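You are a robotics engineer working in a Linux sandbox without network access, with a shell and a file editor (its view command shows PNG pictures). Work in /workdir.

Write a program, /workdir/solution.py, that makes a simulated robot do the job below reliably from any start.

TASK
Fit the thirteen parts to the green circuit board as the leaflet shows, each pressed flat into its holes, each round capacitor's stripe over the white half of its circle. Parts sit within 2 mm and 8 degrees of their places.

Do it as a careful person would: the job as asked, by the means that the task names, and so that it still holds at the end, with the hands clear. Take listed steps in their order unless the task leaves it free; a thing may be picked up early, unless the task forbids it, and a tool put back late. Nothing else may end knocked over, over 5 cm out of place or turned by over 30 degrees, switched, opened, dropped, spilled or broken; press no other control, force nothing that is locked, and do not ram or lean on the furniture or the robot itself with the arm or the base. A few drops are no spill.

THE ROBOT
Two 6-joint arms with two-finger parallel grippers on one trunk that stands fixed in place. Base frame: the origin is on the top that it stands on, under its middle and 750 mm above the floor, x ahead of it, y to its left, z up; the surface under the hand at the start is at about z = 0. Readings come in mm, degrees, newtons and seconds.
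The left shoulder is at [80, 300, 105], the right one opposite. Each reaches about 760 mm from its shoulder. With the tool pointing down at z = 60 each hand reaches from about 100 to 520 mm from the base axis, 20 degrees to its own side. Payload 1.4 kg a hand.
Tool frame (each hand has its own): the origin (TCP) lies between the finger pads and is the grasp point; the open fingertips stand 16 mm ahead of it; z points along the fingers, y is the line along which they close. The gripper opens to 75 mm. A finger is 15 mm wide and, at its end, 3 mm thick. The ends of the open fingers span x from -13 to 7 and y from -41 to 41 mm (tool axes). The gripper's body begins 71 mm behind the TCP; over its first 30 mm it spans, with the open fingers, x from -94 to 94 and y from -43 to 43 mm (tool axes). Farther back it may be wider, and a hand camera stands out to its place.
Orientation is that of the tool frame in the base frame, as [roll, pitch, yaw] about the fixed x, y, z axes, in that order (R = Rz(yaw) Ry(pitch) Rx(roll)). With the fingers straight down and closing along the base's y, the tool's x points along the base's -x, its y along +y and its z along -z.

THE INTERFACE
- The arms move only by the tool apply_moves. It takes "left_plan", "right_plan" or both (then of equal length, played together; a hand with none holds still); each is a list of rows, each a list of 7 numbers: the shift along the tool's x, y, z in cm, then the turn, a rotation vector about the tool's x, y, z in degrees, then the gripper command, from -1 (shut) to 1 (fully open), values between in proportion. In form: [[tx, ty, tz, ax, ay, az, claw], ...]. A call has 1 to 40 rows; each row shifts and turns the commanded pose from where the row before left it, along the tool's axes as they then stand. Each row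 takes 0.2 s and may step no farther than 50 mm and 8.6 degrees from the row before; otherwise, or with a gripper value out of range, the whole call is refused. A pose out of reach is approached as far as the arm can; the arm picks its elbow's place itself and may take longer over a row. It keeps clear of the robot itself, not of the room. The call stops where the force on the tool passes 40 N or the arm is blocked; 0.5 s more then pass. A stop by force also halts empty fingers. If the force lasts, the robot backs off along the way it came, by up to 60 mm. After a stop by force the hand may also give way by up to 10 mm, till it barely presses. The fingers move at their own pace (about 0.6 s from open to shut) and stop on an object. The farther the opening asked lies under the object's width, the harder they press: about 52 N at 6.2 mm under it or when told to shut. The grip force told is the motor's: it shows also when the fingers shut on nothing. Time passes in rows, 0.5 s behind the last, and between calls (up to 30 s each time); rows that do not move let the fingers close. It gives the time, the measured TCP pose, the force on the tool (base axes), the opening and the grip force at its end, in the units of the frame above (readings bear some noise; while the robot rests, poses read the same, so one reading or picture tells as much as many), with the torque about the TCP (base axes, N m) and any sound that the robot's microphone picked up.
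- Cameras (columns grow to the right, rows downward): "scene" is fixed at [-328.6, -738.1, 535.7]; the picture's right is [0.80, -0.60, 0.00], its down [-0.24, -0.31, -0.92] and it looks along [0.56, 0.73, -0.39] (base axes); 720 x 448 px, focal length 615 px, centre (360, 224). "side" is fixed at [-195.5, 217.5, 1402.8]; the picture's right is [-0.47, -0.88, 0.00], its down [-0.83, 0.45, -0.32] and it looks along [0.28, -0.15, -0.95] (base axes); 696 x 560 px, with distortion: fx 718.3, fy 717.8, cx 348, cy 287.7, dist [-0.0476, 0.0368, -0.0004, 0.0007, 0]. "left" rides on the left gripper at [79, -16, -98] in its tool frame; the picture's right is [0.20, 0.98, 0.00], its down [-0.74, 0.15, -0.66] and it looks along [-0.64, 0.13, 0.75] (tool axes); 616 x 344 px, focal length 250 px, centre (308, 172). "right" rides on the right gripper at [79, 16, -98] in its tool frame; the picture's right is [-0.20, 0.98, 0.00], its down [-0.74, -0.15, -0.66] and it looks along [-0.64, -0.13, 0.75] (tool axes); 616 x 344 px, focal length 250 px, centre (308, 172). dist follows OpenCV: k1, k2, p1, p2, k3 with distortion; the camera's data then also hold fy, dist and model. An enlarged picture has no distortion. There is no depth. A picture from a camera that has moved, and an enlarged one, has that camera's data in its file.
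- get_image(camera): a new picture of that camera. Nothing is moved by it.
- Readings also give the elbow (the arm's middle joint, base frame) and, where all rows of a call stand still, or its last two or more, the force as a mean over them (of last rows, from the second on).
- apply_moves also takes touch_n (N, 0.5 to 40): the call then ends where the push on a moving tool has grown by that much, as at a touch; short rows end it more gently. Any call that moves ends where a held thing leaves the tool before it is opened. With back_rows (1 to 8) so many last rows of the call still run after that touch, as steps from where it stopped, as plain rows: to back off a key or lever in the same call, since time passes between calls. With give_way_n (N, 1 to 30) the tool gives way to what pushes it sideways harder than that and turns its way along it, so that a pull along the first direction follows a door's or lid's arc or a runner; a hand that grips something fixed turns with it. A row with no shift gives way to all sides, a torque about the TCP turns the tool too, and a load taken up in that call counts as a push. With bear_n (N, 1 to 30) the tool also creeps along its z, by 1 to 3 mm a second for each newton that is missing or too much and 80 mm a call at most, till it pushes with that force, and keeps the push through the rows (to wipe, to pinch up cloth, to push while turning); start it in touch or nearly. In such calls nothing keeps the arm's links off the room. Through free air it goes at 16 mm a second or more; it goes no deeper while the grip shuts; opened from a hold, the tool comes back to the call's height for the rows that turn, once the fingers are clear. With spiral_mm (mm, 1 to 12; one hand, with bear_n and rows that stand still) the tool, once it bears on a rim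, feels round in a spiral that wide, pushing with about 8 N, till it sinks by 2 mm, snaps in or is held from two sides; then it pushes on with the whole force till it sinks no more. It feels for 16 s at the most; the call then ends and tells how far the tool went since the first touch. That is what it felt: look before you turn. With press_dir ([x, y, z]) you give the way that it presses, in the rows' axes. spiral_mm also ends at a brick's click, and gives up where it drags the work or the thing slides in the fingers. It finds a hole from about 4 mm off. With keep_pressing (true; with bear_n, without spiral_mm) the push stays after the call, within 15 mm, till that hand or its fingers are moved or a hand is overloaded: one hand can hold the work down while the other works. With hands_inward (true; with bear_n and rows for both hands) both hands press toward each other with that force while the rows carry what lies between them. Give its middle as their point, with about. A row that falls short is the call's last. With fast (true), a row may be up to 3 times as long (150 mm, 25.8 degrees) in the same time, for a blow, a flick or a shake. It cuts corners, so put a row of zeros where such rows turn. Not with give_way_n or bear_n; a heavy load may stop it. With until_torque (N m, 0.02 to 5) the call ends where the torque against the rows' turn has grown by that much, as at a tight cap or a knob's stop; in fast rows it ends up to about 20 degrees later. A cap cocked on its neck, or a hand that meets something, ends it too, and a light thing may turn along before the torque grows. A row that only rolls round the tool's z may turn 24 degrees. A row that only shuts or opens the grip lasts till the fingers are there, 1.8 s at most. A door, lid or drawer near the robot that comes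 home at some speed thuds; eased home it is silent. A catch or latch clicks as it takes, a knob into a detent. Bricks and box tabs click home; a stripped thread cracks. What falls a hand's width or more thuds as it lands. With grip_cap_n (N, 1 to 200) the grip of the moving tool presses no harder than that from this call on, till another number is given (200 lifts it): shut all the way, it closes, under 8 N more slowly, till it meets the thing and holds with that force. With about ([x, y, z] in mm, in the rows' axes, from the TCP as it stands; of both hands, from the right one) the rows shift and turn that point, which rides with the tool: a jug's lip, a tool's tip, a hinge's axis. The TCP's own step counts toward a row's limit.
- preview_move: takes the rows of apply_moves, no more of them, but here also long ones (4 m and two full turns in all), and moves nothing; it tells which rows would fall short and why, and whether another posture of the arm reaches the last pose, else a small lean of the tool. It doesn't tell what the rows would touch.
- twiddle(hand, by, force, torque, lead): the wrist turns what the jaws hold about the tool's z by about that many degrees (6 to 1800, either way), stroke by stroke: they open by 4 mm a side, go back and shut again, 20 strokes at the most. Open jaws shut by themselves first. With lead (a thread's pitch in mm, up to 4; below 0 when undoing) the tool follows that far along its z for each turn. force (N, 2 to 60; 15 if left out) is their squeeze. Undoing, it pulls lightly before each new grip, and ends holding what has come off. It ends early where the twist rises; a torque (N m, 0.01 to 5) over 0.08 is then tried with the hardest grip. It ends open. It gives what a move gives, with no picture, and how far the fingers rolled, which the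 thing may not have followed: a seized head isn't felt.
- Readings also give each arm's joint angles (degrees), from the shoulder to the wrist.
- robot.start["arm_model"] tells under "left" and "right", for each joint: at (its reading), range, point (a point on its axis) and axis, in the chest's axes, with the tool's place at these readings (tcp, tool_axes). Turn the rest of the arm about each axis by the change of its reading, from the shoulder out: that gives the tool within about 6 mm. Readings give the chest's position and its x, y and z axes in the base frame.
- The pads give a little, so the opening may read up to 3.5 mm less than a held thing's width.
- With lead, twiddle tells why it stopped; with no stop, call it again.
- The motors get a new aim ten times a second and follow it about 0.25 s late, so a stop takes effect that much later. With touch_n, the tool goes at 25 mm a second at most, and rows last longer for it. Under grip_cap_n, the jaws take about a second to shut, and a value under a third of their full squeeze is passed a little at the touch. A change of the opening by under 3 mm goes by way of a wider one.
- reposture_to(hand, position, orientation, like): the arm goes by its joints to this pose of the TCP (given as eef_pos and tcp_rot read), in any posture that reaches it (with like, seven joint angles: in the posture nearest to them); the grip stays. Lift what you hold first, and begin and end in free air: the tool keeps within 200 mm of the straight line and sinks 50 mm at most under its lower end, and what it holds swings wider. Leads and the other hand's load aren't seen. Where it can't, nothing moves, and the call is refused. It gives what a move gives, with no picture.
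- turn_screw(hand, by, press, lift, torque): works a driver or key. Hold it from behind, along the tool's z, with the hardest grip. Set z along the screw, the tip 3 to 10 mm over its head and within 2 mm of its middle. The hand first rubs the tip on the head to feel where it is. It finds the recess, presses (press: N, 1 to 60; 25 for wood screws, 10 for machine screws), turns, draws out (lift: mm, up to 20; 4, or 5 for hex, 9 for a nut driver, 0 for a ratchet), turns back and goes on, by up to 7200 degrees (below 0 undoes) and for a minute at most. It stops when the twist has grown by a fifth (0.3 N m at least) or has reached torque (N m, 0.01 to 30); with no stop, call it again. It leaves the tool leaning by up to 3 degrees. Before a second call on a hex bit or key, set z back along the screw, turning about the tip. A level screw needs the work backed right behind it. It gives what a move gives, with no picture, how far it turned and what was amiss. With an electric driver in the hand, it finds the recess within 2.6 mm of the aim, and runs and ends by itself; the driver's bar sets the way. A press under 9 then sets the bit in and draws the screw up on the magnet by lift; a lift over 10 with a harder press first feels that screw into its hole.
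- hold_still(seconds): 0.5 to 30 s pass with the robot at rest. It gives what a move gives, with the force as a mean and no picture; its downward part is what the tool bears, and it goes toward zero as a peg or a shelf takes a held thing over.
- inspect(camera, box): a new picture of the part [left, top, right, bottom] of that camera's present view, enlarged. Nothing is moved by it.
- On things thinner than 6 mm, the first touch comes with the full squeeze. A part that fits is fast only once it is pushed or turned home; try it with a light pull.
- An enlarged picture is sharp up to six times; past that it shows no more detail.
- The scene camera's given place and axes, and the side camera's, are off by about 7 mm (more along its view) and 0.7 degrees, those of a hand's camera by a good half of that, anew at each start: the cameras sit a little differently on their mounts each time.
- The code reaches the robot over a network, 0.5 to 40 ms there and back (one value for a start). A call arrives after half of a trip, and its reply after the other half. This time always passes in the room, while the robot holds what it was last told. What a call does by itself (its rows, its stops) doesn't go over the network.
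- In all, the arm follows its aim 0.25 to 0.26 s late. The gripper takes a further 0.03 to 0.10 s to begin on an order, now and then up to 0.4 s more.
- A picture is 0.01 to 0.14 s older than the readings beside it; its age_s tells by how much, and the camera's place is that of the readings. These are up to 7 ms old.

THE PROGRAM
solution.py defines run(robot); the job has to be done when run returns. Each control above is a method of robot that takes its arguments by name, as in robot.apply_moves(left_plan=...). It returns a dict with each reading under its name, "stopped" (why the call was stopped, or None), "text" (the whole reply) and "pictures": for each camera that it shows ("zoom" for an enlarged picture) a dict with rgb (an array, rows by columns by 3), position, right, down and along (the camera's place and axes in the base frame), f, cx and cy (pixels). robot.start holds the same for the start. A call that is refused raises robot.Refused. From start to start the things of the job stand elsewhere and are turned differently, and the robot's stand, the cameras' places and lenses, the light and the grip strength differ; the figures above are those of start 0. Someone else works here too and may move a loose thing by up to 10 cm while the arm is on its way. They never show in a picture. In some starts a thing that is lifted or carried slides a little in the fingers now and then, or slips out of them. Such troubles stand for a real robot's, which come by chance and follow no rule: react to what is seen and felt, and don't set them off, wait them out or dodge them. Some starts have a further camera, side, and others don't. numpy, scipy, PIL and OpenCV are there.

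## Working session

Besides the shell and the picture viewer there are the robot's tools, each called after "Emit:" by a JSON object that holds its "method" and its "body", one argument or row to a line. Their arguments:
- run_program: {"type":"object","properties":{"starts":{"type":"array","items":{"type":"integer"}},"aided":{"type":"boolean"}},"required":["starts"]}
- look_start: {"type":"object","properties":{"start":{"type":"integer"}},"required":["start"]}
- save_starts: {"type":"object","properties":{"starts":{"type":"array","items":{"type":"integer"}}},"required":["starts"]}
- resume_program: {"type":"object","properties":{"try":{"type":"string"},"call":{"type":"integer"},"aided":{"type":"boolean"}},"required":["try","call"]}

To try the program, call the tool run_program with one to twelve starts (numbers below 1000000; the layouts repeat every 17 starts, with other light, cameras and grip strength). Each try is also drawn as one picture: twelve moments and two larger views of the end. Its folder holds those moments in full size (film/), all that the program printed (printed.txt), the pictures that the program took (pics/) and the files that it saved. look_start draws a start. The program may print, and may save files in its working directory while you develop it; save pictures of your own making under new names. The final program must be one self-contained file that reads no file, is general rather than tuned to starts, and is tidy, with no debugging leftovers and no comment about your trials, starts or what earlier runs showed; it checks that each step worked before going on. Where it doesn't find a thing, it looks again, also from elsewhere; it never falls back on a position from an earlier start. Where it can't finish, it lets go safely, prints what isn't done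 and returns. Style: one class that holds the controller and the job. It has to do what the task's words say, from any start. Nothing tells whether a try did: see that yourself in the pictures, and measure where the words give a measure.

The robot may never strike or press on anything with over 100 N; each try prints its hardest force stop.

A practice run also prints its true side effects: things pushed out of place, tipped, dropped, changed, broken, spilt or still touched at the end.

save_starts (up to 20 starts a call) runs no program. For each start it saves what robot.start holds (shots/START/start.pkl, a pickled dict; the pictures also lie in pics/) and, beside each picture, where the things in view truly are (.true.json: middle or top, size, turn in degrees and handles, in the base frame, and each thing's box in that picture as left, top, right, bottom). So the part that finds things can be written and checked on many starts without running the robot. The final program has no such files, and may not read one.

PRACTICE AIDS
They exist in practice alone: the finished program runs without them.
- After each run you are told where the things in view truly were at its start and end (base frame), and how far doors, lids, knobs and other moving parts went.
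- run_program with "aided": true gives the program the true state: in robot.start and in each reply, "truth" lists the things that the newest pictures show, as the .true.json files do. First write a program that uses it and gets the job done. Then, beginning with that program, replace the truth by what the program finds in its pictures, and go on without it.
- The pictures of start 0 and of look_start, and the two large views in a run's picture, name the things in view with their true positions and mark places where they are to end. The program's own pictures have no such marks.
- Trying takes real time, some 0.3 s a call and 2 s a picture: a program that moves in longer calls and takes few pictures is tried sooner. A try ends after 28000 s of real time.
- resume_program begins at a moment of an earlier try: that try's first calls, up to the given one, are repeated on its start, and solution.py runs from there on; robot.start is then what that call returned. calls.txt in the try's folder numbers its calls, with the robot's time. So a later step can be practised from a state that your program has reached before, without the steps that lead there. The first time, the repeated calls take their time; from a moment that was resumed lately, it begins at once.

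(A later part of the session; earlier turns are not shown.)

```bash
cd /workdir; ls; cat opt.json; wc -l solution.py src/*.py; ls runs | tail -5
```

```text
__pycache__
ba0.py
brd0.py
build.py
dev.py
devcal.py
dims.py
ed.py
fing.py
fing2.py
fr.py
ho.py
hyst.py
kfit.py
kfit2.py
kin.py
mont.py
opt.json
optdim.py
pics
por.py
prep8.py
rig.py
runs
sh_log.py
shots
solution.py
src
src_bak_0515
src_bak_run027
start0
t_area.py
t_bo.py
t_board.py
t_body.py
t_body2.py
t_body3.py
t_body4.py
t_body5.py
t_cal.py
t_cal10.py
t_cal11.py
t_cal2.py
t_cal3.py
t_cal4.py
t_cal5.py
t_cal6.py
t_cal7.py
t_cal8.py
t_cal9.py
t_ck.py
t_dg.py
t_dk.py
t_dk2.py
t_dr.py
t_e2.py
t_e3.py
t_ex.py
t_fit.py
t_fr.py
t_fr2.py
t_fr3.py
t_fr4.py
t_g1.py
t_g2.py
t_g3.py
t_g4.py
t_g5.py
t_gap.py
t_id.py
t_ins.py
t_ins1.py
t_ins2.py
t_lo.py
t_m2.py
t_m3.py
t_mem.py
t_mv.py
t_ol.py
t_pl2.py
t_plan.py
t_prof.py
t_q.py
t_ro.py
t_ro2.py
t_ro3.py
t_ro4.py
t_sil.py
t_st.py
t_stat.py
t_sum.py
t_sv.py
t_sv2.py
t_sv3.py
t_sv4.py
t_sv5.py
t_sv6.py
t_v.py
t_w.py
t_x1.py
t_x2.py
tmp
truth.py
views.py
vis0.py
x_cal.py
x_dev.py
x_dock.py
x_ins.py
x_prev.py
x_prev2.py
x_pull.py
x_stair.py
x_stiff.py
{"troubles":14,"step_limit":1200,"limit":4200,"80":{"tamp":1}}
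  2999 solution.py
   191 src/a_geom.py
   104 src/b_shapes.py
   141 src/c_parts.py
   161 src/d_fit.py
   266 src/e_search.py
   109 src/f_board.py
   137 src/g_space.py
    72 src/h_errors.py
   119 src/i_grasps.py
   130 src/j_bench.py
   377 src/m_control.py
    53 src/n_calibrate.py
   153 src/o_survey.py
   182 src/p_plan.py
   479 src/q_handle.py
   153 src/r_job.py
  5826 total
028_start73
028_start74
028_start75
028_start77
028_start91
```

```bash
cd /workdir; cat src/q_handle.py
```

```text
    # ------------------------------------------------------------ watching a part

    def view_of(self, hand, part, P, margin=12.0):
        model = part.kind.model
        return self.look(hand, carry(P, [model.middle])[0], 2 * (model.radius + margin))

    def regard(self, hand, part, P, covariance, search):
        """A part's pose as a hand's camera shows it, some mm at most from where it should be."""
        view = self.screen(self.view_of(hand, part, P, 8 + search), part, fixtures=True)
        fit = follow_part(part.kind, view, P, covariance, search)
        if not convincing(fit):
            raise Missing(f"the {part.kind.name} is not where it was")
        return fit.pose

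    def regard_held(self, hand, part, depth=0.2, view=None):
        """Find how a part lies in the fingers. Its distance from the camera is known to a depth already."""
        kind = part.kind
        view = view or self.view_of(hand, part, self.tool(hand) @ part.grip)
        P = view.tool @ squared(kind, part.grip)
        ray = unit(carry(P, [kind.model.middle])[0] - view.camera[:3, 3])
        fits = []
        for loose in (1.0, 3.5):
            covariance = doubts(view.tool, np.full(3, 2.0 * loose), (1.5, 5 * loose, 1.5))
            covariance[:3, :3] += (depth ** 2 - 4) * loose ** 2 * np.outer(ray, ray)
            covariance[3:, 3:] += 50 * kind.round * np.outer(P[:3, 2], P[:3, 2])
            fits.append(follow_part(kind, view, P, covariance, 3 * loose))
            if convincing(fits[0], 0.62):
                break
        fit = best_fit(fits)
        if not convincing(fit):
            raise Trouble(f"the {kind.name} doesn't show in the {hand} hand")
        found = fit.pose @ unrolled(kind, fit.pose, P) if part.shown else fit.pose
        part.grip = inv(view.tool) @ found
        return found

    def register(self, view, hiding=(), slid=np.zeros(3)):
        """Set a close view right by the board's print, and with it its arm's pose until that travels on.

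        The print may also seem to have slid by some vector.
        """
        seen, fits = screened(self.screen(view), hiding), []
        guesses = [self.board] + [shift(slid) @ self.board] * bool(slid.any())
        for stages, guess in product((WIDE, FAR + WIDE), guesses):
            prior = belief(guess, doubts(guess, (2.5, 2.5, 2.5), (0.3, 0.3, 0.4)))
            fits += filter(None, [refine(self.rimmed_model, guess, [seen], stages + FINE, prior)])
            if fits and fits[-1].support > 0.6:
                break
        fit = max(fits, key=lambda fit: fit.support, default=None)
        if not fit or fit.support < 0.45 or np.linalg.eigvalsh(np.linalg.inv(fit.spread)[:2, :2])[0] < 60:
            raise Trouble("the board's print doesn't show")
        self.arm[view.hand].foot, view.tool, view.camera = self.board @ inv(fit.pose) @ np.array([view.foot, view.tool, view.camera])
        view.doubt = 0.12
        view.screens = [self.fingers(view.hand, view.tool), *view.screens[1:]]
        return fit

    def regard_site(self, hand, part, site, pushing=False):
        """See a held part and the board at once, with the other hand's camera too if that watches: the part's pose and the eye's."""
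        model, foot = part.kind.model, self.arm[hand].foot
        view = self.look(hand, carry(self.tool(hand) @ part.grip, [[0, 0, 4]])[0], 95)
        P = self.regard_held(hand, part, view=self.screen(view))
        self.register(view, [(P, model.body)], (P - site.seat)[:3, 3] * (pushing, pushing, 0))
        site.crossed = False
        with suppress(Trouble):
            if site.watched:
                self.regard_across(part, view)
                site.crossed = True
        if pushing:
            self.arm[hand].foot = foot
        return view.tool @ part.grip, view.camera

    def regard_across(self, part, own):
        """Find, by the other hand's camera, how far a held part is from the camera that took a registered view of it."""
        kind, P = part.kind, own.tool @ part.grip
        middle = carry(P, [kind.model.middle])[0]
        side = self.look(OTHER[own.hand], middle - 8 * UP, 105)
        self.register(side, [(P, kind.model.body)])
        views = [self.screen(own), self.screen(side)]
        ray = unit(middle - own.camera[:3, 3])
        covariance = doubts(P, (0.3, 0.3, 0.3), (1.2, 1.2, 1.2 + 5 * kind.round))
        covariance[:3, :3] += 9 * np.outer(ray, ray)
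        first = follow_part(kind, views[1], P, covariance, 5)
        fit = convincing(first, 0.4) and refine(kind.model, first.pose, views, FINE, belief(P, covariance))
        if not fit:
            raise Trouble(f"the {kind.name} doesn't show from the side")
        part.grip = inv(own.tool) @ fit.pose @ unrolled(kind, fit.pose, P)

    def lookouts(self, hand, part, seat, count=70):
        """Postures from which the other hand's camera tells best how far from this hand's camera a part at its seat is."""
        other, model, T = OTHER[hand], part.kind.model, seat @ inv(part.grip)
        middle = carry(seat, [model.middle])[0]
        ray = unit(middle - (T @ self.arm[hand].mount)[:3, 3])
        self.width[other] = OPEN
        q, eyes = self.viewpoints(other, corners(25, 25, 10) + middle, 150, 620, (24, 75), 60000, 28.0)
        near = ramp(np.linalg.norm(eyes - middle, axis=1), 800, 230)
        chosen = np.argsort(-near * np.linalg.norm(np.cross(unit(eyes - middle), ray), axis=1) * self.rng.uniform(0.5, 1, len(q)))[:count]
        view = Record(balls=self.shadow(hand, self.solve(hand, T)[0]))
        view.screens = [self.fingers(hand, T)] + [(p.pose, p.kind.model.body) for p in self.parts if p.fitted]
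        lines = carry(self.board, self.print_model.edges[::4, :3])
        lines, worth = lines[np.linalg.norm(lines - middle, axis=1) < 80], []
        for eye in eyes[chosen]:
            view.camera = shift(eye)
            points, along, weight = seen_edges(model, carry(inv(seat), [eye])[0])
            points = carry(seat, points)
            telling = weight * (unit(np.cross(along @ seat[:3, :3].T, points - eye)) @ ray) ** 2 @ unscreened(view, points)
            worth.append(np.tanh(telling / 30) * np.tanh(unscreened(view, lines).sum() * unit(eye - middle)[2] / 50))
        return q[chosen], unit(eyes[chosen] - middle), near[chosen] * worth

    def post_watcher(self, hand, part, site):
        """Bring the other hand's camera to where it shows a held part over its seat, if that can be done."""
        q, outlooks, worth = self.lookouts(hand, part, site.seat)
        for _ in range(min(4, len(q))):
            k = np.argmax(worth)
            worth *= 1 - 0.7 * ramp(outlooks @ outlooks[k], 0.93, 0.99)
            with suppress(NoWay):
                self.travel(OTHER[hand], q[k])
                site.watched = True
                self.regard_site(hand, part, site)
                if site.crossed:
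                    return

    def view_pins(self, hand, part, P, earlier):
        """A view of a held part's pins by the other hand's camera: from in line with them if that can be had, and from a new side."""
        other = OTHER[hand]
        self.width[other] = OPEN
        q, eyes = self.viewpoints(other, carry(P, part.kind.tips), 150, 260, (30, 62), 24000, axes=P[:3, :3] @ TOOL_DOWN)
        outlooks = unit(carry(inv(P), eyes))
        cost = np.linalg.norm(eyes - P[:3, 3], axis=1) + np.abs(q - self.true_joints(other)).max(1)
        cost += 400 * part.kind.round * (ramp(np.abs(outlooks[:, 1]), 0.1, 0.9) + ramp(outlooks[:, 2], -0.68, -0.1))
        for view in earlier:
            cost += 120 * ramp(outlooks @ unit(carry(inv(P), [view.camera[:3, 3]])[0]), 0.96, 0.99)
        for k in np.argsort(cost)[:12:4]:
            with suppress(NoWay):
                self.travel(other, q[k])
                return self.view_of(other, part, P, 18)
        raise NoWay(f"the {other} camera can't get at the {part.kind.name}")

    def present(self, hand, part):
        """Show a held part's pins to the other hand's camera, to learn how it is turned."""
        kind, other = part.kind, OTHER[hand]
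        self.rest(other)
        T, q = self.middle_stances(hand)
        P = T @ part.grip
        away = (P[:, :3, 2] * unit((BASE_X + 60, SIDE[other] * BASE_Y, 330) - P[:, :3, 3])).sum(1)
        k = np.argmin(4 * away + np.abs(q - self.true_joints(hand)).max(1) / 100 + np.abs(P[:, 2, 3] - 150) / 150 + self.ill_fame(hand, T))
        self.goals.append((hand, T[k]))
        self.travel(hand, q[k])
        views = [self.view_of(hand, part, self.tool(hand) @ part.grip)]
        P = self.regard_held(hand, part, view=views[0])
        views.append(self.view_pins(hand, part, P, []))
        views[1].doubt = 2.5
        maps = [cue_maps(view, carry(P, [kind.model.middle])[0], kind.model.radius + 10) for view in views]
        fit = find_pose(kind, views, maps, [P])
        if fit and kind.round:
            fit = settle_roll(kind, fit, views, maps)
        if not convincing(fit):
            raise Trouble(f"the {kind.name} doesn't show to the {other} camera")
        found = fit.pose @ turn(0, 0, self.finer_roll(hand, part, fit.pose, views[1:]) if kind.round else 0)
        part.grip = part.grip @ shift(kind.centre) @ pose((inv(P) @ found)[:3, :3]) @ shift(-kind.centre)
        part.shown = True

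    def finer_roll(self, hand, part, P, views):
        """How far a round part that is held up is rolled from the pose P, by its pins in some views and as many more as it takes."""
        rolls, weights = np.array([(0.0, 0.16 if part.kind.striped else 0.04), pin_roll(part.kind, views[0], P)]).T
        with suppress(NoWay):
            while weights.sum() < 0.9 and len(views) < 4:
                views = views + [self.view_pins(hand, part, P @ turn(0, 0, np.average(rolls, weights=weights)), views)]
                rolls, weights = np.c_[(rolls, weights), pin_roll(part.kind, views[-1], P)]
        return np.average(rolls, weights=weights)

    # ------------------------------------------------------------ taking and letting go

    def lay(self, part, P):
        part.pose, part.block = P, part_block(part.kind, P)

    def holder(self, part):
        return next((hand for hand in HANDS if self.held[hand] is part), None)

    def is_between_fingers(self, hand, kind, grip):
        return abs(self.opening(hand) + 1.2 - grasp_width(kind, inv(grip))) < 3.6

    def check_hold(self, hand):
        """Note where a part has left the fingers, if it has."""
        part = self.held[hand]
        if part and not self.is_between_fingers(hand, part.kind, part.grip):
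            self.held[hand] = None
            if not self.holder(part):
                self.lay(part, self.tool(hand) @ part.grip)
                part.sure = False
            self.set_fingers(hand, self.width[hand] + 6)
            raise Trouble(f"the {part.kind.name} has left the {hand} fingers")

    def grasp(self, hand, part, P):
        """Shut the fingers on a part that is at P."""
        grip, width = squared(part.kind, inv(self.tool(hand)) @ P), self.width[hand]
        try:
            self.set_fingers(hand, 0.0)
            if not self.is_between_fingers(hand, part.kind, grip):
                raise Missing(f"the {hand} fingers missed the {part.kind.name}")
        except Trouble:
            self.set_fingers(hand, width)
            raise
        self.held[hand], self.width[hand] = part, self.opening(hand)
        part.grip, part.block, part.shown, part.strikes = grip, None, False, 0

    def let_go(self, hand, extra):
        """Stop pushing, and open the fingers by so much more than the held part's width."""
        self.relax(hand)
        self.held[hand] = None
        self.set_fingers(hand, self.width[hand] + 1.2 + extra)

    def rise(self, hand, height):
        """Go straight up, or as much that way as the arm can."""
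        T = self.tool(hand)
        inward = unit(((BASE_X, SIDE[hand] * BASE_Y, 0) - T[:3, 3]) * (1, 1, 0))
        goals = pose(None, [share * height * (UP + slant * inward) for slant in (0, 0.3, -0.3, 0.8) for share in (1, 0.7)]) @ T
        self.glide(hand, goals[np.argmax(np.minimum(self.solve(hand, goals)[1], 0))], 9.0)

    def pick(self, part, plan):
        hand, kind = plan.hand, part.kind
        self.rest(OTHER[hand])
        T = part.pose @ plan.grasp
        widths = np.minimum(plan.opening + np.array([0, 5, 10]), OPEN)
        self.width[hand] = roomiest(widths, skin_gaps(np.array([T] * 3), widths, self.blocks(part)))
        back = self.lift_for(hand, T)
        self.approach(hand, self.hover_for(hand, T, back), T)
        covariance = doubts(np.eye(4), (3, 3, 1), (2, 2, 4))
        covariance[3:, 3:] += 100 * kind.round * np.outer(part.pose[:3, 2], part.pose[:3, 2])
        P = self.regard(hand, part, part.pose, covariance, 8)
        T = P @ unrolled(kind, P, part.pose) @ plan.grasp
        self.lay(part, P)
        self.dock(hand, self.hover_for(hand, T, back), T, (2.0, 1.3, 1.2))
        self.grasp(hand, part, P)
        part.handovers = 0
        with suppress(Stopped):
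            self.rise(hand, 30)
        if not self.work_loose(hand, T):
            self.let_go(hand, 7)
            self.lay(part, P)
            self.goals = []
            raise Missing(f"the {kind.name} is stuck")
        self.regard_held(hand, part, 1.2)

    def work_loose(self, hand, T):
        """Whether a part that was grasped at T has come away. One that is stuck in the foam creeps out under a steady pull."""
        def is_free():
            self.check_hold(hand)
            return distance(self.tool(hand), T) > 12

        q = self.solve(hand, T)[0]
        for force in PULLS:
            if is_free():
                return True
            ways = [share * unit(UP - slant * T[:3, 2]) for share in (1, 0.8, 0.6, 0.4) for slant in (0, 1, 4)]
            leads = np.array([push_leads(hand, q, (0, 0, TIP / 2), force * way) for way in ways])
            safe = (distance(self.tool_at(hand, q + leads), T) < 85) & (self.clearance(hand, q + leads) > 3)
            with suppress(Stopped):
                self.strain(hand, q, leads[np.argmax(safe) if safe.any() else -1])
                for _ in range(50):
                    if not is_free():
                        self.reply = self.robot.hold_still(seconds=8)
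                break
        return is_free()

    def drag(self, part, plan):
        """Shove a part along the bench; stop where it catches on something."""
        hand = plan.hand
        self.rest(OTHER[hand])
        self.width[hand] = 0.0
        hover = self.hover_for(hand, plan.start, self.lift_for(hand, plan.start))
        self.approach(hand, hover, plan.start)
        self.failures.append((hand, plan.start))
        self.dock(hand, hover, plan.start, (2.5, 2.5, 2.0))
        part.sure = False
        for T in blend(plan.start, plan.end, np.linspace(0, 1, int(distance(plan.start, plan.end) / 20) + 2)[1:]):
            self.glide(hand, T, 4.0)
            if distance(self.tool(hand), T) > 12:
                break
        self.lay(part, shift(plan.step + (self.tool(hand) - plan.end)[:3, 3] * (1, 1, 0)) @ part.pose)
        self.glide(hand, shift(4 * UP - 4 * unit(plan.step)) @ self.tool(hand))
        self.rise(hand, 40)

    def hand_over(self, giver, part, plan):
        taker, kind = OTHER[giver], part.kind
        self.rest(taker)
        grip = part.grip
        self.goals.append((giver, self.tool_at(giver, plan.joints)))
        self.travel(giver, plan.joints)
        P = self.regard_held(giver, part)
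        if distance(grip, part.grip) > 1.5 or angle_between(grip, part.grip) > 12:
            return
        widths = np.minimum(grasp_width(kind, plan.taken) + np.array([12, 18, 24]), OPEN)
        way_in = part.grip @ plan.taken @ pose(None, [(0, 0, -back) for back in (0, 10, 20)])
        room = [hand_gaps(giver, self.width[giver], taker, width, way_in) for width in widths]
        self.width[taker] = roomiest(widths, np.min(np.divide(room, [[1], [3]]), axis=(1, 2)))
        self.approach(taker, P @ plan.taken @ shift(0, 0, -48), P @ plan.taken)
        covariance = doubts(np.eye(4), (2.5, 2.5, 2.5), (1.5, 1.5, 1.5))
        seen = self.regard(taker, part, P, covariance, 9)
        self.glide(taker, seen @ unrolled(kind, seen, P) @ plan.taken @ shift(0, 0, -24))
        seen = self.regard(taker, part, P, covariance, 9)
        T = seen @ unrolled(kind, seen, P) @ plan.taken
        self.dock(taker, self.hover_for(taker, T, -28 * T[:3, 2]), T, (1.2, 1.2, 1.2))
        self.grasp(taker, part, seen)
        self.let_go(giver, 12)
        self.glide(taker, self.tool(taker) @ shift(0, 0, -45), 8.0)
        part.handovers += 1
        self.check_hold(taker)
        self.regard_held(taker, part, 1.2)

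    def put_down(self, hand, part, count=3000):
        """Lay a held part on a free spot of the bench, as near to a resting pose as the grip allows."""
        kind = part.kind
        spots = self.rng.uniform((100, -450, 0), (420, 450, 0), (count, 3))
        R = axis_rot(2, self.rng.uniform(0, 360, count)) @ TOOL_DOWN @ axis_rot(1, self.rng.uniform(-40, 40, count))
        T = pose(R, spots - R @ carry(part.grip, [kind.centre])[0])
        part_low = carry(T @ part.grip, np.r_[kind.body, kind.tips])[..., 2].min(1)
        low = np.minimum(part_low, carry(T, finger_skin(round(self.width[hand]))[:, :3])[..., 2].min(1) - 1)
        T[:, 2, 3] -= low
        P = T @ part.grip
        tilt = np.degrees(np.arccos(np.clip(P[:, 2, :3] @ kind.rests[:, 2, :3].T, -1, 1))).min(1)
        cost = self.spot_cost(part, spots) + tilt / 10 + (part_low - low) / 4 + np.abs(spots[:, 1]) / 120
        cost += self.pose_cost(hand, part, shift(0, 0, 3) @ T, np.full(count, self.width[hand] + 12))
        cost[floor_heights(self.fixtures, spots) > 0] = np.inf
        k = np.argmin(cost)
        if not np.isfinite(cost[k]):
            raise Trouble(f"no free spot for the {kind.name}")
        self.rest(OTHER[hand])
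        self.approach(hand, shift(0, 0, 35) @ T[k], T[k])
        self.glide(hand, shift(0, 0, -2) @ T[k], 6.0)
        self.let_go(hand, 12)
        self.lay(part, P[k])
        part.sure = False
        self.rise(hand, 45)

    # ------------------------------------------------------------ fitting a held part

    def landing(self, hand, part, seat, q):
        """How far the shoulder must turn from true joint angles to lower the pins to the board, the pace of that, and their miss."""
        def tips(q):
            return carry(inv(seat) @ self.tool_at(hand, q) @ part.grip, part.kind.tips)

        sink = (tips(q) - tips(q + SHOULDER))[:, 2].mean()
        way = tips(q)[:, 2].min() / sink
        return Record(way=way, sink=sink, miss=np.linalg.norm((tips(q + SHOULDER * way) - part.kind.tips)[:, :2], axis=1).max())

    def line_up(self, hand, part, site, doubt):
        """Poise the pins so that the shoulder alone can lower them into their holes.

        Joints stick and slip on small moves, so the hand comes in anew until it lands well. Gives the shoulder's way to go.
        """
        seat, askew = site.seat @ doubt, None
        for attempt in range(14):
            q = self.solve(hand, seat @ shift(0, 0, PIN_LENGTH) @ inv(part.grip))[0]
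            poised = self.tool_at(hand, q - SHOULDER * 4.5 / self.landing(hand, part, seat, q).sink)
            askew = inv(poised) @ self.hover_for(hand, poised, 9 * UP) if askew is None else askew
            self.glide(hand, poised @ askew)
            self.glide(hand, poised, 5.0, site.bias)
            tolerance = 0.45 + 0.05 * attempt
            site.bias = np.clip(site.bias + max(0.7 - 0.1 * attempt, 0.35) * self.joint_miss(hand, poised), -1.5, 1.5)
            if self.landing(hand, part, seat, self.true_joints(hand)).miss < tolerance + 0.15:
                self.regard_site(hand, part, site)
            landing = self.landing(hand, part, seat, self.true_joints(hand))
            if landing.miss < tolerance + 0.1:
                break
        return landing.way + 2.0 / landing.sink

    def press(self, hand, T, point, force):
        """Push down with a point of the tool frame, by a force once the tool is at T, or as hard as the arm gets to."""
        q = self.solve(hand, T)[0]
        with suppress(Stopped):
            self.strain(hand, q, push_leads(hand, q, point, -force * UP))

    def push_home(self, hand, part, site):
        """Press harder and harder while the pins are seen to go in; True if the part snaps home or looks it."""
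        for force in PUSHES:
            self.press(hand, site.seat @ inv(part.grip), part.grip[:3, 3], force)
            if part.fast:
                if force > PUSHES[0]:
                    return True
                continue
            P, eye = self.regard_site(hand, part, site, True)
            state = seating(part.kind, site.seat, P, eye, 0.3 if site.crossed else 3.0)
            if not (state.entered if force == PUSHES[0] else state.deep):
                return False
        return state.home

    def insert(self, hand, part):
        kind = part.kind
        slot = part.slot @ kind.symmetries[np.argmin(self.slot_costs(hand, part, inv(part.grip)[None]))]
        site = Record(seat=self.board @ slot, watched=False, crossed=False, bias=np.zeros(6))
        self.rest(OTHER[hand])
        self.approach(hand, shift(0, 0, 45) @ site.seat @ inv(part.grip), site.seat @ inv(part.grip))
        self.regard_site(hand, part, site)
        for attempt in range(8):
            self.resume(hand, after=40)
            self.glide(hand, shift(0, 0, 16) @ site.seat @ inv(part.grip), 7.0)
            self.check_hold(hand)
            self.regard_site(hand, part, site)
            if not site.crossed and attempt % 3 == 0:
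                self.post_watcher(hand, part, site)
            way = self.line_up(hand, part, site, shift(*self.rng.normal(size=2) * (0.35 if site.crossed else 0.8) * (attempt > 2), 0))
            start, part.fast = self.aimed_joints(hand), False
            way += (self.joints(hand) - start + friction_lag(hand, start)) @ SHOULDER
            self.follow(hand, start + SHOULDER * np.linspace(0, way, 5)[1:, None])
            if self.push_home(hand, part, site):
                return self.release(hand, part, slot)
            self.relax(hand)
            self.rise(hand, 14)
        self.rise(hand, 25)
        part.shown = False
        raise Trouble(f"the {kind.name} did not go into its holes")

    def release(self, hand, part, slot):
        """Let go of a part that sits in its holes, and get clear of it."""
        T, width = self.tool(hand), self.width[hand] + 6
        spare = skin_gaps(T[None], width, [p.block for p in self.parts if p.block])[0]
        self.lay(part, self.board @ slot)
        part.seat, part.fitted, part.sure = slot, True, False
        self.goals = []
        self.let_go(hand, 5 + np.clip(2 * (spare - 2), 0, 6))
        self.rise(hand, 12 + carry(part.pose, part.kind.body)[:, 2].max() - carry(T, [[0, 0, TIP]])[0, 2])

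    def tamp(self, part, count=300):
        """Press with shut fingertips on a part that sits in its place but was not heard to snap home, or to stay so."""
        tip, top = np.array([TIP_MIDDLE, 0, TIP]), carry(part.pose, [2 * part.kind.centre])[0]
        leans, yaws = (axis_rot(2, self.rng.uniform(0, 360, count)) for _ in range(2))
        T = pose(rot(leans[:, :, 0] * self.rng.uniform(0, 25, (count, 1))) @ yaws @ TOOL_DOWN, top) @ shift(-tip)
        costs = np.array([self.pose_cost(hand, part, T, np.zeros(count)) for hand in HANDS])
        if np.isfinite(costs.min()):
            which, k = np.unravel_index(np.argmin(costs), costs.shape)
            hand, poised = HANDS[which], shift(0, 0, 5) @ T[k]
            self.rest(OTHER[hand])
            self.width[hand] = 0.0
            hover = self.hover_for(hand, poised, 20 * UP)
            self.approach(hand, hover, T[k])
            with suppress(Trouble):
                self.register(self.look(hand, top - 15 * UP, 120))
            self.dock(hand, hover, poised, (1.2, 1.2, 2.0))
            self.glide(hand, T[k], 3.0)
            self.press(hand, T[k], tip, PUSHES[1])
            self.relax(hand)
            part.fast, part.sure = True, False
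            self.rise(hand, 30)
        else:
            part.fast = True

    def measure(self, part):
        """How a part stands against its place on the board, as seen from two sides; None if it doesn't show there."""
        kind, seat = part.kind, self.board @ part.seat
        middle = carry(seat, [kind.model.middle])[0]
        views = self.two_views(middle, 100)
        for view in views:
            self.register(view)
        views = [self.screen(view, part) for view in views]
        maps = [cue_maps(view, middle, kind.model.radius + 8) for view in views]
        prior, slides = belief(seat, doubts(seat, (2, 2, 3), (5, 5, 8))), np.zeros((len(views), 2))
        fit = best_fit(polish(kind.model, seat @ shift(0, 0, lift), views, maps, stages + FINE, prior, slides)
                       for lift, stages in ((0, FINE[:1]), (0, WIDE), (PIN_LENGTH, WIDE)))
        if fit and kind.striped:
            fit = settle_roll(kind, fit, views, maps)
        if not convincing(fit):
            return None
        return inv(seat) @ fit.pose @ (np.eye(4) if kind.striped else unrolled(kind, fit.pose, seat))

    def verify(self, part):
        """Count a part as loose again unless one of two looks shows it flat and straight in its place."""
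        findings = []
        for _ in range(2):
            found = self.measure(part)
            if found is not None:
                findings.append(found)
                if sits_well(found):
                    part.sure = True
                    return
        part.sure = bool(findings) or part.fast
        if findings or not part.fast:
            part.fitted = False
            self.lay(part, self.board @ part.seat @ findings[-1] if findings else part.pose)
            raise Trouble(f"the {part.kind.name} doesn't sit well")
```

```bash
cd /workdir; cat src/r_job.py; cat x_dev.py
```

```text
    # ------------------------------------------------------------ the job

    def take(self, part):
        """Pick a loose part up, or shove it to where that is easier."""
        plan = self.plan_pick(part, part.pose)
        on_board = covered(self.fixtures[2], part.pose[:3, 3])
        shove = None if on_board or (plan and plan.cost < HOPELESS) else self.plan_drag(part)
        if shove:
            self.drag(part, shove)
        elif plan:
            self.pick(part, plan)
        else:
            raise Missing(f"no hand can take the {part.kind.name}")

    def bring(self, hand, part):
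        """Take a held part one step on toward its place."""
        grasp = inv(part.grip)[None]
        direct = self.slot_costs(hand, part, grasp).min() + hold_cost(part.kind, grasp)[0].clip(0, 5)
        handover = self.plan_handover(hand, part, grasp, np.zeros(1)) if direct > 4 and part.handovers < 2 else None
        if part.strikes > 3:
            self.put_down(hand, part)
        elif handover and handover.cost + 2 * part.handovers < direct:
            self.hand_over(hand, part, handover)
        elif not np.isfinite(direct):
            self.put_down(hand, part)
        elif not part.shown and (part.kind.round or part.strikes >= 1):
            self.present(hand, part)
        else:
            self.insert(hand, part)

    def find_again(self, part):
        self.forget(part)
        spot = carry(part.pose, [part.kind.centre])[0]
        fit = self.examine(spot, [part.kind], 8.0)
        if fit:
            self.take_in(fit)
        else:
            self.survey(spot)
            self.comb_board(spot, 90)

    def advance(self, part):
        hand = self.holder(part)
        if hand:
            self.bring(hand, part)
        elif part.fitted and part.sure:
            self.tamp(part)
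        elif part.fitted:
            self.verify(part)
        elif part.sure:
            self.take(part)
        else:
            self.find_again(part)

    def recover(self):
        """After a step went wrong: see what the hands still hold, and get them clear."""
        self.failures += self.goals
        for hand in sorted(HANDS, key=lambda hand: bool(self.held[hand])):
            with suppress(Trouble):
                self.check_hold(hand)
            with suppress(Trouble):
                if not self.held[hand] and distance(self.tool(hand), self.tool(OTHER[hand])) < 60:
                    self.glide(hand, self.tool(hand) @ shift(0, 0, -35))
                elif self.height(hand, self.true_joints(hand)) < CRUISE - 10:
                    self.rise(hand, 40)

    def occupant(self, slot):
        return next((part for part in self.parts if part.fitted and distance(part.slot, slot) < 1), None)

    def is_done(self, slot):
        part = self.occupant(slot)
        return bool(part) and part.sure and part.fast

    def fit_step(self, name, slot):
        """Fit one part of a kind to a place and see that it sits there; False if that fails again and again."""
        self.failures, patience = [], 60.0
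        while patience > 0:
            if self.is_done(slot):
                return True
            self.goals, part = [], self.occupant(slot)
            loose = (part for part in self.parts if part.kind.name == name and not part.fitted)
            part = part or min(loose, key=lambda part: (not self.holder(part), distance(part.pose, self.board @ slot)), default=None)
            patience -= 1 if part else 15
            try:
                if part:
                    part.slot = slot
                    self.advance(part)
                else:
                    self.survey()
                    if patience < 40:
                        self.comb_board(self.board[:3, 3], np.inf)
            except Trouble as trouble:
                self.report(trouble)
                if part and self.holder(part):
                    part.strikes += 0.4 if isinstance(trouble, NoWay) else 1
                elif part and isinstance(trouble, Missing):
                    part.sure = False
                self.recover()
        return False

    def report(self, trouble):
        print(f"{self.reply['time_s']:.0f} s: {trouble}")

    def persist(self, action, *arguments):
        """Do something, with up to two more tries; False if none works."""
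        for _ in range(3):
            self.goals = []
            try:
                action(*arguments)
                return True
            except Trouble as trouble:
                self.report(trouble)
                self.recover()
        return False

    def prepare(self):
        self.find_board()
        for hand in HANDS:
            self.calibrate(hand)
            self.white[hand] = grey_tint(self.look(hand).rgb)
        self.fixtures = fixture_blocks(self.board)

    def empty_hands(self):
        for hand in HANDS:
            if self.held[hand]:
                self.put_down(hand, self.held[hand])

    def go_over(self, steps):
        """See to it that each of some places has its part, fast and seen to sit well; False if there was nothing to do."""
        todo = [(name, slot) for name, slot in steps if not self.is_done(slot)]
        for name, slot in todo:
            self.fit_step(name, slot)
            self.persist(self.empty_hands)
        return bool(todo)

    def work(self):
        steps = [(name, shift(u, v, 0)) for name, u, v in STEPS]
        if self.persist(self.withdraw) and self.persist(self.prepare):
            for step in steps:
                self.go_over([earlier for earlier in steps if self.occupant(earlier[1])] + [step])
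            for part in self.parts:
                part.sure = False
            for _ in range(4):
                if not self.go_over(steps):
                    break
        for hand in HANDS:
            self.persist(self.rest, hand)
        undone = [name for name, slot in steps if not self.occupant(slot)]
        print("Not fitted: " + ", ".join(undone) if undone else "All parts are fitted.")


def run(robot):
    BoardFitter(robot).work()
import time, pickle, traceback, os, json, copy
np.set_printoptions(precision=2,suppress=True,linewidth=220)
TN={'black mains inlet':'inlet','yellow film capacitor':'film capacitor','blue varistor':'varistor','mains choke':'choke','large black capacitor':'large capacitor','yellow transformer':'transformer','green terminal block':'terminal','copper rod coil':'coil','small green capacitor':'small capacitor','silver heat sink':'silver heat sink','black heat sink':'black heat sink'}
OPT=json.load(open('/workdir/opt.json')) if os.path.exists('/workdir/opt.json') else {}
OPT.update(OPT.get(os.getcwd().split('start')[-1],{}))
LOG=open('log.txt','w');os.makedirs('v',exist_ok=True)
MOVES=open('moves.pkl','wb')
def say(*a): print(*a,file=LOG,flush=True)
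class Skip(Exception):pass
class Counter:
    def __init__(s,robot,n=0): s._r=robot;s.n=n;s.start=robot.start;s.Refused=robot.Refused
    def __getattr__(s,name):
        f=getattr(s._r,name)
        def g(**k):
            s.n+=1;r=f(**k)
            if r.get('stopped'):say('  !! call',s.n,name,'stopped:',r['stopped'],'|',r['text'][:260].replace('\n',' ; '))
            elif name in('apply_moves','reposture_to'):
                odd=[l for l in r['text'].split('\n') if l and 'allow a turn' not in l and 'so far' not in l and not l.startswith(('time_s','left_','right_','chest'))]
                if odd:say('  ?? call',s.n,odd)
                pass
            elif name=='preview_move' and 'every row' not in r['text']:say('  ?? preview',s.n,r['text'][:170].replace('\n',' ; '),'of',len(list(k.values())[0]))
            for key in r:
                if 'sound' in key or 'heard' in key:
                    if r[key]:say('  !! call',s.n,key,r[key])
            return r
        return g
def slim(v):
    d={k:x for k,x in vars(v).items() if k not in('tones','rgb','screens')};d['jpg']=cv2.imencode('.jpg',v.rgb[:,:,::-1],[1,96])[1];d['screens']=list(v.screens);return d
_seating=seating
def seating(kind,seat,P,eye,unsure):
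    r=_seating(kind,seat,P,eye,unsure);E=inv(seat)@P
    say('     seat: off',(carry(E,kind.tips)-kind.tips).mean(0),'turn',rotvec(E),'unsure',unsure,'HOME' if r.home else 'deep' if r.deep else 'entered' if r.entered else 'out');return r
_settle_roll=settle_roll
def settle_roll(kind,fit,views,maps):
    r=_settle_roll(kind,fit,views,maps);pickle.dump(dict(views=[slim(v) for v in views],kind=kind.name,first=fit.pose,slides=fit.slides,fit=r and r.pose),open('v/ro%04d.pkl'%views[-1].n,'wb'))
    if r:say('     roll #%d'%views[-1].n,rotvec(inv(fit.pose)@r.pose),'sup %.2f col %.2f'%(r.support,r.colour),'slides',r.slides.ravel())
    return r
_follow_part=follow_part
def follow_part(kind,view,P,cov,search):
    f=_follow_part(kind,view,P,cov,search);d=slim(view);d.update(kind=kind.name,guess=P,cov=cov,search=search,fit=f and f.pose);pickle.dump(d,open('v/%04d.pkl'%view.n,'wb'))
    if f:
        m=[kind.model.middle];ch=np.r_[(carry(f.pose,m)-carry(P,m))[0]@view.tool[:3,:3],rotvec(f.pose@inv(P))@view.tool[:3,:3]]
        say('     #%d fit'%view.n,ch,'sup %.2f col %.2f len %.0f swell %.1f'%(f.support,f.colour,f.length,f.swell))
    else:say('     #%d no fit'%view.n)
    return f
_pin_roll=pin_roll
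def pin_roll(kind,view,P):
    r=_pin_roll(kind,view,P);say('     pin roll #%d'%view.n,'eye',unit(carry(inv(P),[view.camera[:3,3]])[0]),'%.1f w %.2f'%r);pickle.dump(dict(view=slim(view),kind=kind.name,P=P),open('v/pr%04d.pkl'%view.n,'wb'));return r
class Dev(BoardFitter):
    troubles=0;t0=0
    def look(s,*a,**k):
        v=super().look(*a,**k);v.n=s.robot.n;return v
    def follow(s,h,commands):
        q0=s.aimed_joints(h)
        try:super().follow(h,commands)
        finally:
            t=s.joints(h)-s.aimed_joints(h);pickle.dump(dict(n=s.robot.n,hand=h,q0=q0,commands=np.array(commands),q=s.joints(h),other=s.joints(OTHER[h]),text=s.reply['text'],width=s.opening(h),other_width=s.opening(OTHER[h])),MOVES);MOVES.flush()
            if np.abs(t).max()>2.5:say('  trail call',s.robot.n,h,t,'q',s.joints(h))
    def report(s,t): s.troubles+=1;say('  TROUBLE',type(t).__name__,t,'@',[f.name for f in traceback.extract_tb(t.__traceback__)][2:])
    def stamp(s,*a): say('[%d %.0fs cpu %.0f]'%(s.robot.n,s.reply['time_s'],time.process_time()),*a)
    def save(s):
        d={k:v for k,v in vars(s).items() if k not in('robot','kinds','print_model','rimmed_model','stances','parts','held','reply','last')}
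        d['parts']=[{**vars(p),'kind':p.kind.name} for p in s.parts];d['held']={h:next((i for i,p in enumerate(s.parts) if p is s.held[h]),None) for h in HANDS}
        d['reply']={k:v for k,v in s.reply.items() if k!='pictures'};d['n']=s.robot.n;d['start_pictures']=s.robot.start['pictures'] if 'left' in s.robot.start.get('pictures',{}) else None
        pickle.dump(d,open('v/ck%04d.pkl'%s.robot.n,'wb'))
    def fit_step(s,name,slot):
        if name not in OPT.get('only',[name]):return False
        s.stamp('=========',name);s.troubles=0;s.t0=s.reply['time_s']
        if s.reply['time_s']>OPT.get('limit',1e9):raise SystemExit('time')
        try:r=super().fit_step(name,slot)
        except Skip:r=False
        except Exception:say(traceback.format_exc());raise SystemExit('bug')
        s.stamp('done' if r else 'FAILED',name);return r
    def advance(s,part):
        if s.troubles>=OPT.get('troubles',99) or s.reply['time_s']-s.t0>OPT.get('step_limit',1e9):raise Skip()
        s.save();return super().advance(part)
    def plan_pick(s,part,P):
        r=super().plan_pick(part,P)
        if r:say('   plan',r.hand,'cost %.1f'%r.cost,'at',carry(P,[part.kind.centre])[0].round(),'up',P[2,:3],'tip',carry(r.grasp,[[TIP_MIDDLE,0,TIP]])[0].round(1),'lean %.0f open %.0f'%(np.degrees(np.arccos(-(P@r.grasp)[2,2])),r.opening))
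        return r
    def pick(s,part,plan): s.stamp('pick');return super().pick(part,plan)
    def take(s,part):
        if OPT.get('drag') and not getattr(s,'dragged',None)==s.t0:
            s.dragged=s.t0;p=s.plan_drag(part)
            if p:return s.drag(part,p)
        return super().take(part)
    def bring(s,h,part):
        if OPT.get('put') and not getattr(s,'putted',None)==s.t0:
            s.putted=s.t0;return s.put_down(h,part)
        return super().bring(h,part)
    def drag(s,part,p):
        s.stamp('drag',p.hand,'cost %.1f'%p.cost,'from',carry(part.pose,[part.kind.centre])[0].round(),'step',p.step.round(),'lean %.0f'%np.degrees(np.arccos(-p.start[2,2])));super().drag(part,p);say('    dragged to',carry(part.pose,[part.kind.centre])[0].round())
    def present(s,h,part):
        s.stamp('present',h);g=part.grip;super().present(h,part);say('    PRESENTED turn',rotvec(inv(g)@part.grip))
    def hand_over(s,h,part,plan): s.stamp('hand_over',h,'cost %.1f'%plan.cost,'taken tip',carry(plan.taken,[[TIP_MIDDLE,0,TIP]])[0].round(1),'z',plan.taken[:3,2]);return super().hand_over(h,part,plan)
    def insert(s,h,part): s.stamp('insert',h,'tip',carry(inv(part.grip),[[TIP_MIDDLE,0,TIP]])[0].round(1),'z',part.grip[2,:3]);return super().insert(h,part)
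    def put_down(s,h,part): s.stamp('put_down',h);return super().put_down(h,part)
    def dock(s,h,hover,T,*a):
        n=s.robot.n;s.docking=T
        try:super().dock(h,hover,T,*a)
        finally:s.docking=None
    docking=None
    def glide(s,h,T,*a):
        super().glide(h,T,*a)
        if s.docking is T:say('       land',untwist(inv(T)@s.tool(h)),'room %.0f'%s.clearance(h,s.true_joints(h)),'F',s.reply[h+'_wrist_force'])
    def grasp(s,h,part,P):
        try:super().grasp(h,part,P)
        finally:say('     grasp opening %.1f of %.1f force %.0f'%(s.opening(h),grasp_width(part.kind,inv(part.grip)),s.reply[h+'_gripper_force']))
    def line_up(s,h,part,site,doubt):
        n=s.robot.n;r=super().line_up(h,part,site,doubt);l=s.landing(h,part,site.seat,s.true_joints(h));say('    line_up calls',s.robot.n-n,'miss %.2f way %.1f'%(l.miss,l.way*l.sink),'bias',site.bias);return r
    def regard_across(s,part,own):
        g=part.grip;m=[part.kind.model.middle]
        try:super().regard_across(part,own)
        except Trouble as t:say('     across failed',t);raise
        ray=unit(carry(own.tool@g,m)[0]-own.camera[:3,3]);d=(carry(own.tool@part.grip,m)-carry(own.tool@g,m))[0]
        say('     across depth %.2f side %.2f'%(d@ray,np.linalg.norm(d-ray*(d@ray))),'turn',rotvec(inv(g)@part.grip))
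    def lookouts(s,h,part,seat):
        r=super().lookouts(h,part,seat);say('    lookouts',len(r[0]),np.sort(r[2])[::-1][:3]);return r
    def press(s,h,T,point,force):
        super().press(h,T,point,force);say('    press',force,'kin',(s.tool(h)-T)[:3,3],rotvec(s.tool(h)@inv(T)),'F',s.reply[h+'_wrist_force'])
    def tamp(s,part): s.stamp('tamp',part.kind.name);return super().tamp(part)
    def work_loose(s,h,T):
        t=s.reply['time_s'];stuck=distance(s.tool(h),T)<=12
        if stuck:s.stamp('work_loose')
        r=super().work_loose(h,T)
        if stuck:say('    worked loose',r,'in %.0f s'%(s.reply['time_s']-t),'moved',(s.tool(h)-T)[:3,3],'F',s.reply[h+'_wrist_force'])
        return r
    def strain(s,h,q,lead):
        super().strain(h,q,lead)
        if s.reply[h+'_wrist_force'][2]<-10:say('     strain lead',lead,'F',s.reply[h+'_wrist_force'])
    def release(s,h,part,slot):
        if OPT.get('tamp'):part.fast=False
        return super().release(h,part,slot)
    def register(s,view,*a):
        c=view.camera;d=slim(view)
        try:r=super().register(view,*a)
        except Trouble:
            pickle.dump(dict(view=d,args=a,board=s.board,screens=s.screen(view).screens),open('v/bo%04d.pkl'%view.n,'wb'));raise
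        d=untwist(inv(s.board)@view.camera@inv(c)@s.board)
        if np.abs(d).max()>1.0 or r.support<.6:say('     #%d board'%view.n,view.hand,d,'sup %.2f len %.0f dist %.0f'%(r.support,r.length,distance(c,s.board)))
        return r
    def two_views(s,*a,**k):
        s.last=super().two_views(*a,**k);return s.last
    def examine(s,spot,kinds,*a):
        kinds=list(kinds);f=super().examine(spot,kinds,*a);vs=s.last;del s.last
        if vs:pickle.dump(dict(views=[slim(v) for v in vs],spot=spot,floor=floor_heights(s.fixtures,spot),kinds=[k.name for k in kinds],fit=f and (f.kind.name,f.pose,f.slides)),open('v/ex%04d.pkl'%s.robot.n,'wb'))
        s.stamp('examine',np.round(spot),*((f.kind.name,carry(f.pose,[f.kind.model.middle])[0].round(),'up',f.pose[2,:3],'sup %.2f col %.2f score %.0f lead %.1f'%(f.support,f.colour,f.score,f.lead)) if f else ('nothing',len(vs))));return f
    def scan(s,*a):
        vs=super().scan(*a);pickle.dump([slim(v) for v in vs],open('v/sc%04d.pkl'%s.robot.n,'wb'));s.stamp('scanned',len(vs));return vs
    def survey(s,around=None):
        if s.parts and around is None:
            s.troubles+=1
            if s.troubles>=OPT.get('troubles',99):raise Skip()
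        s.stamp('survey',around);s.save();super().survey(around);s.stamp('surveyed, lacking',[k.name for k in s.lacking()],'oddments',len(s.oddments))
    def measure(s,part):
        s.stamp('measure');r=super().measure(part);vs=s.last;del s.last
        pickle.dump(dict(views=[slim(v) for v in vs],kind=part.kind.name,seat=s.board@part.seat,fit=r),open('v/me%04d.pkl'%s.robot.n,'wb'))
        say('   MEASURED',part.kind.name,None if r is None else untwist(r));return r
def run(robot):
    if OPT.get('resume'):
        d=pickle.load(open(OPT['resume'],'rb'));R=Counter(robot,d.pop('n'));R.start={**d['reply'],'pictures':d.pop('start_pictures')};c=Dev(R);vars(c).update(d)
        c.parts=[Record(**{**p,'kind':c.kinds[p['kind']]}) for p in d['parts']];c.held={h:None if i is None else c.parts[i] for h,i in d['held'].items()}
        say('resumed',d['reply']['time_s'],robot.start.get('time_s'))
        for name,u,v in STEPS:
            if not c.is_done(shift(u,v,0)):c.fit_step(name,shift(u,v,0));c.persist(c.empty_hands)
        return
    c=Dev(Counter(robot))
    try:c.work()
    except BaseException:say(traceback.format_exc())
    import resource;c.stamp('end','rss',resource.getrusage(resource.RUSAGE_SELF).ru_maxrss//1000)
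```

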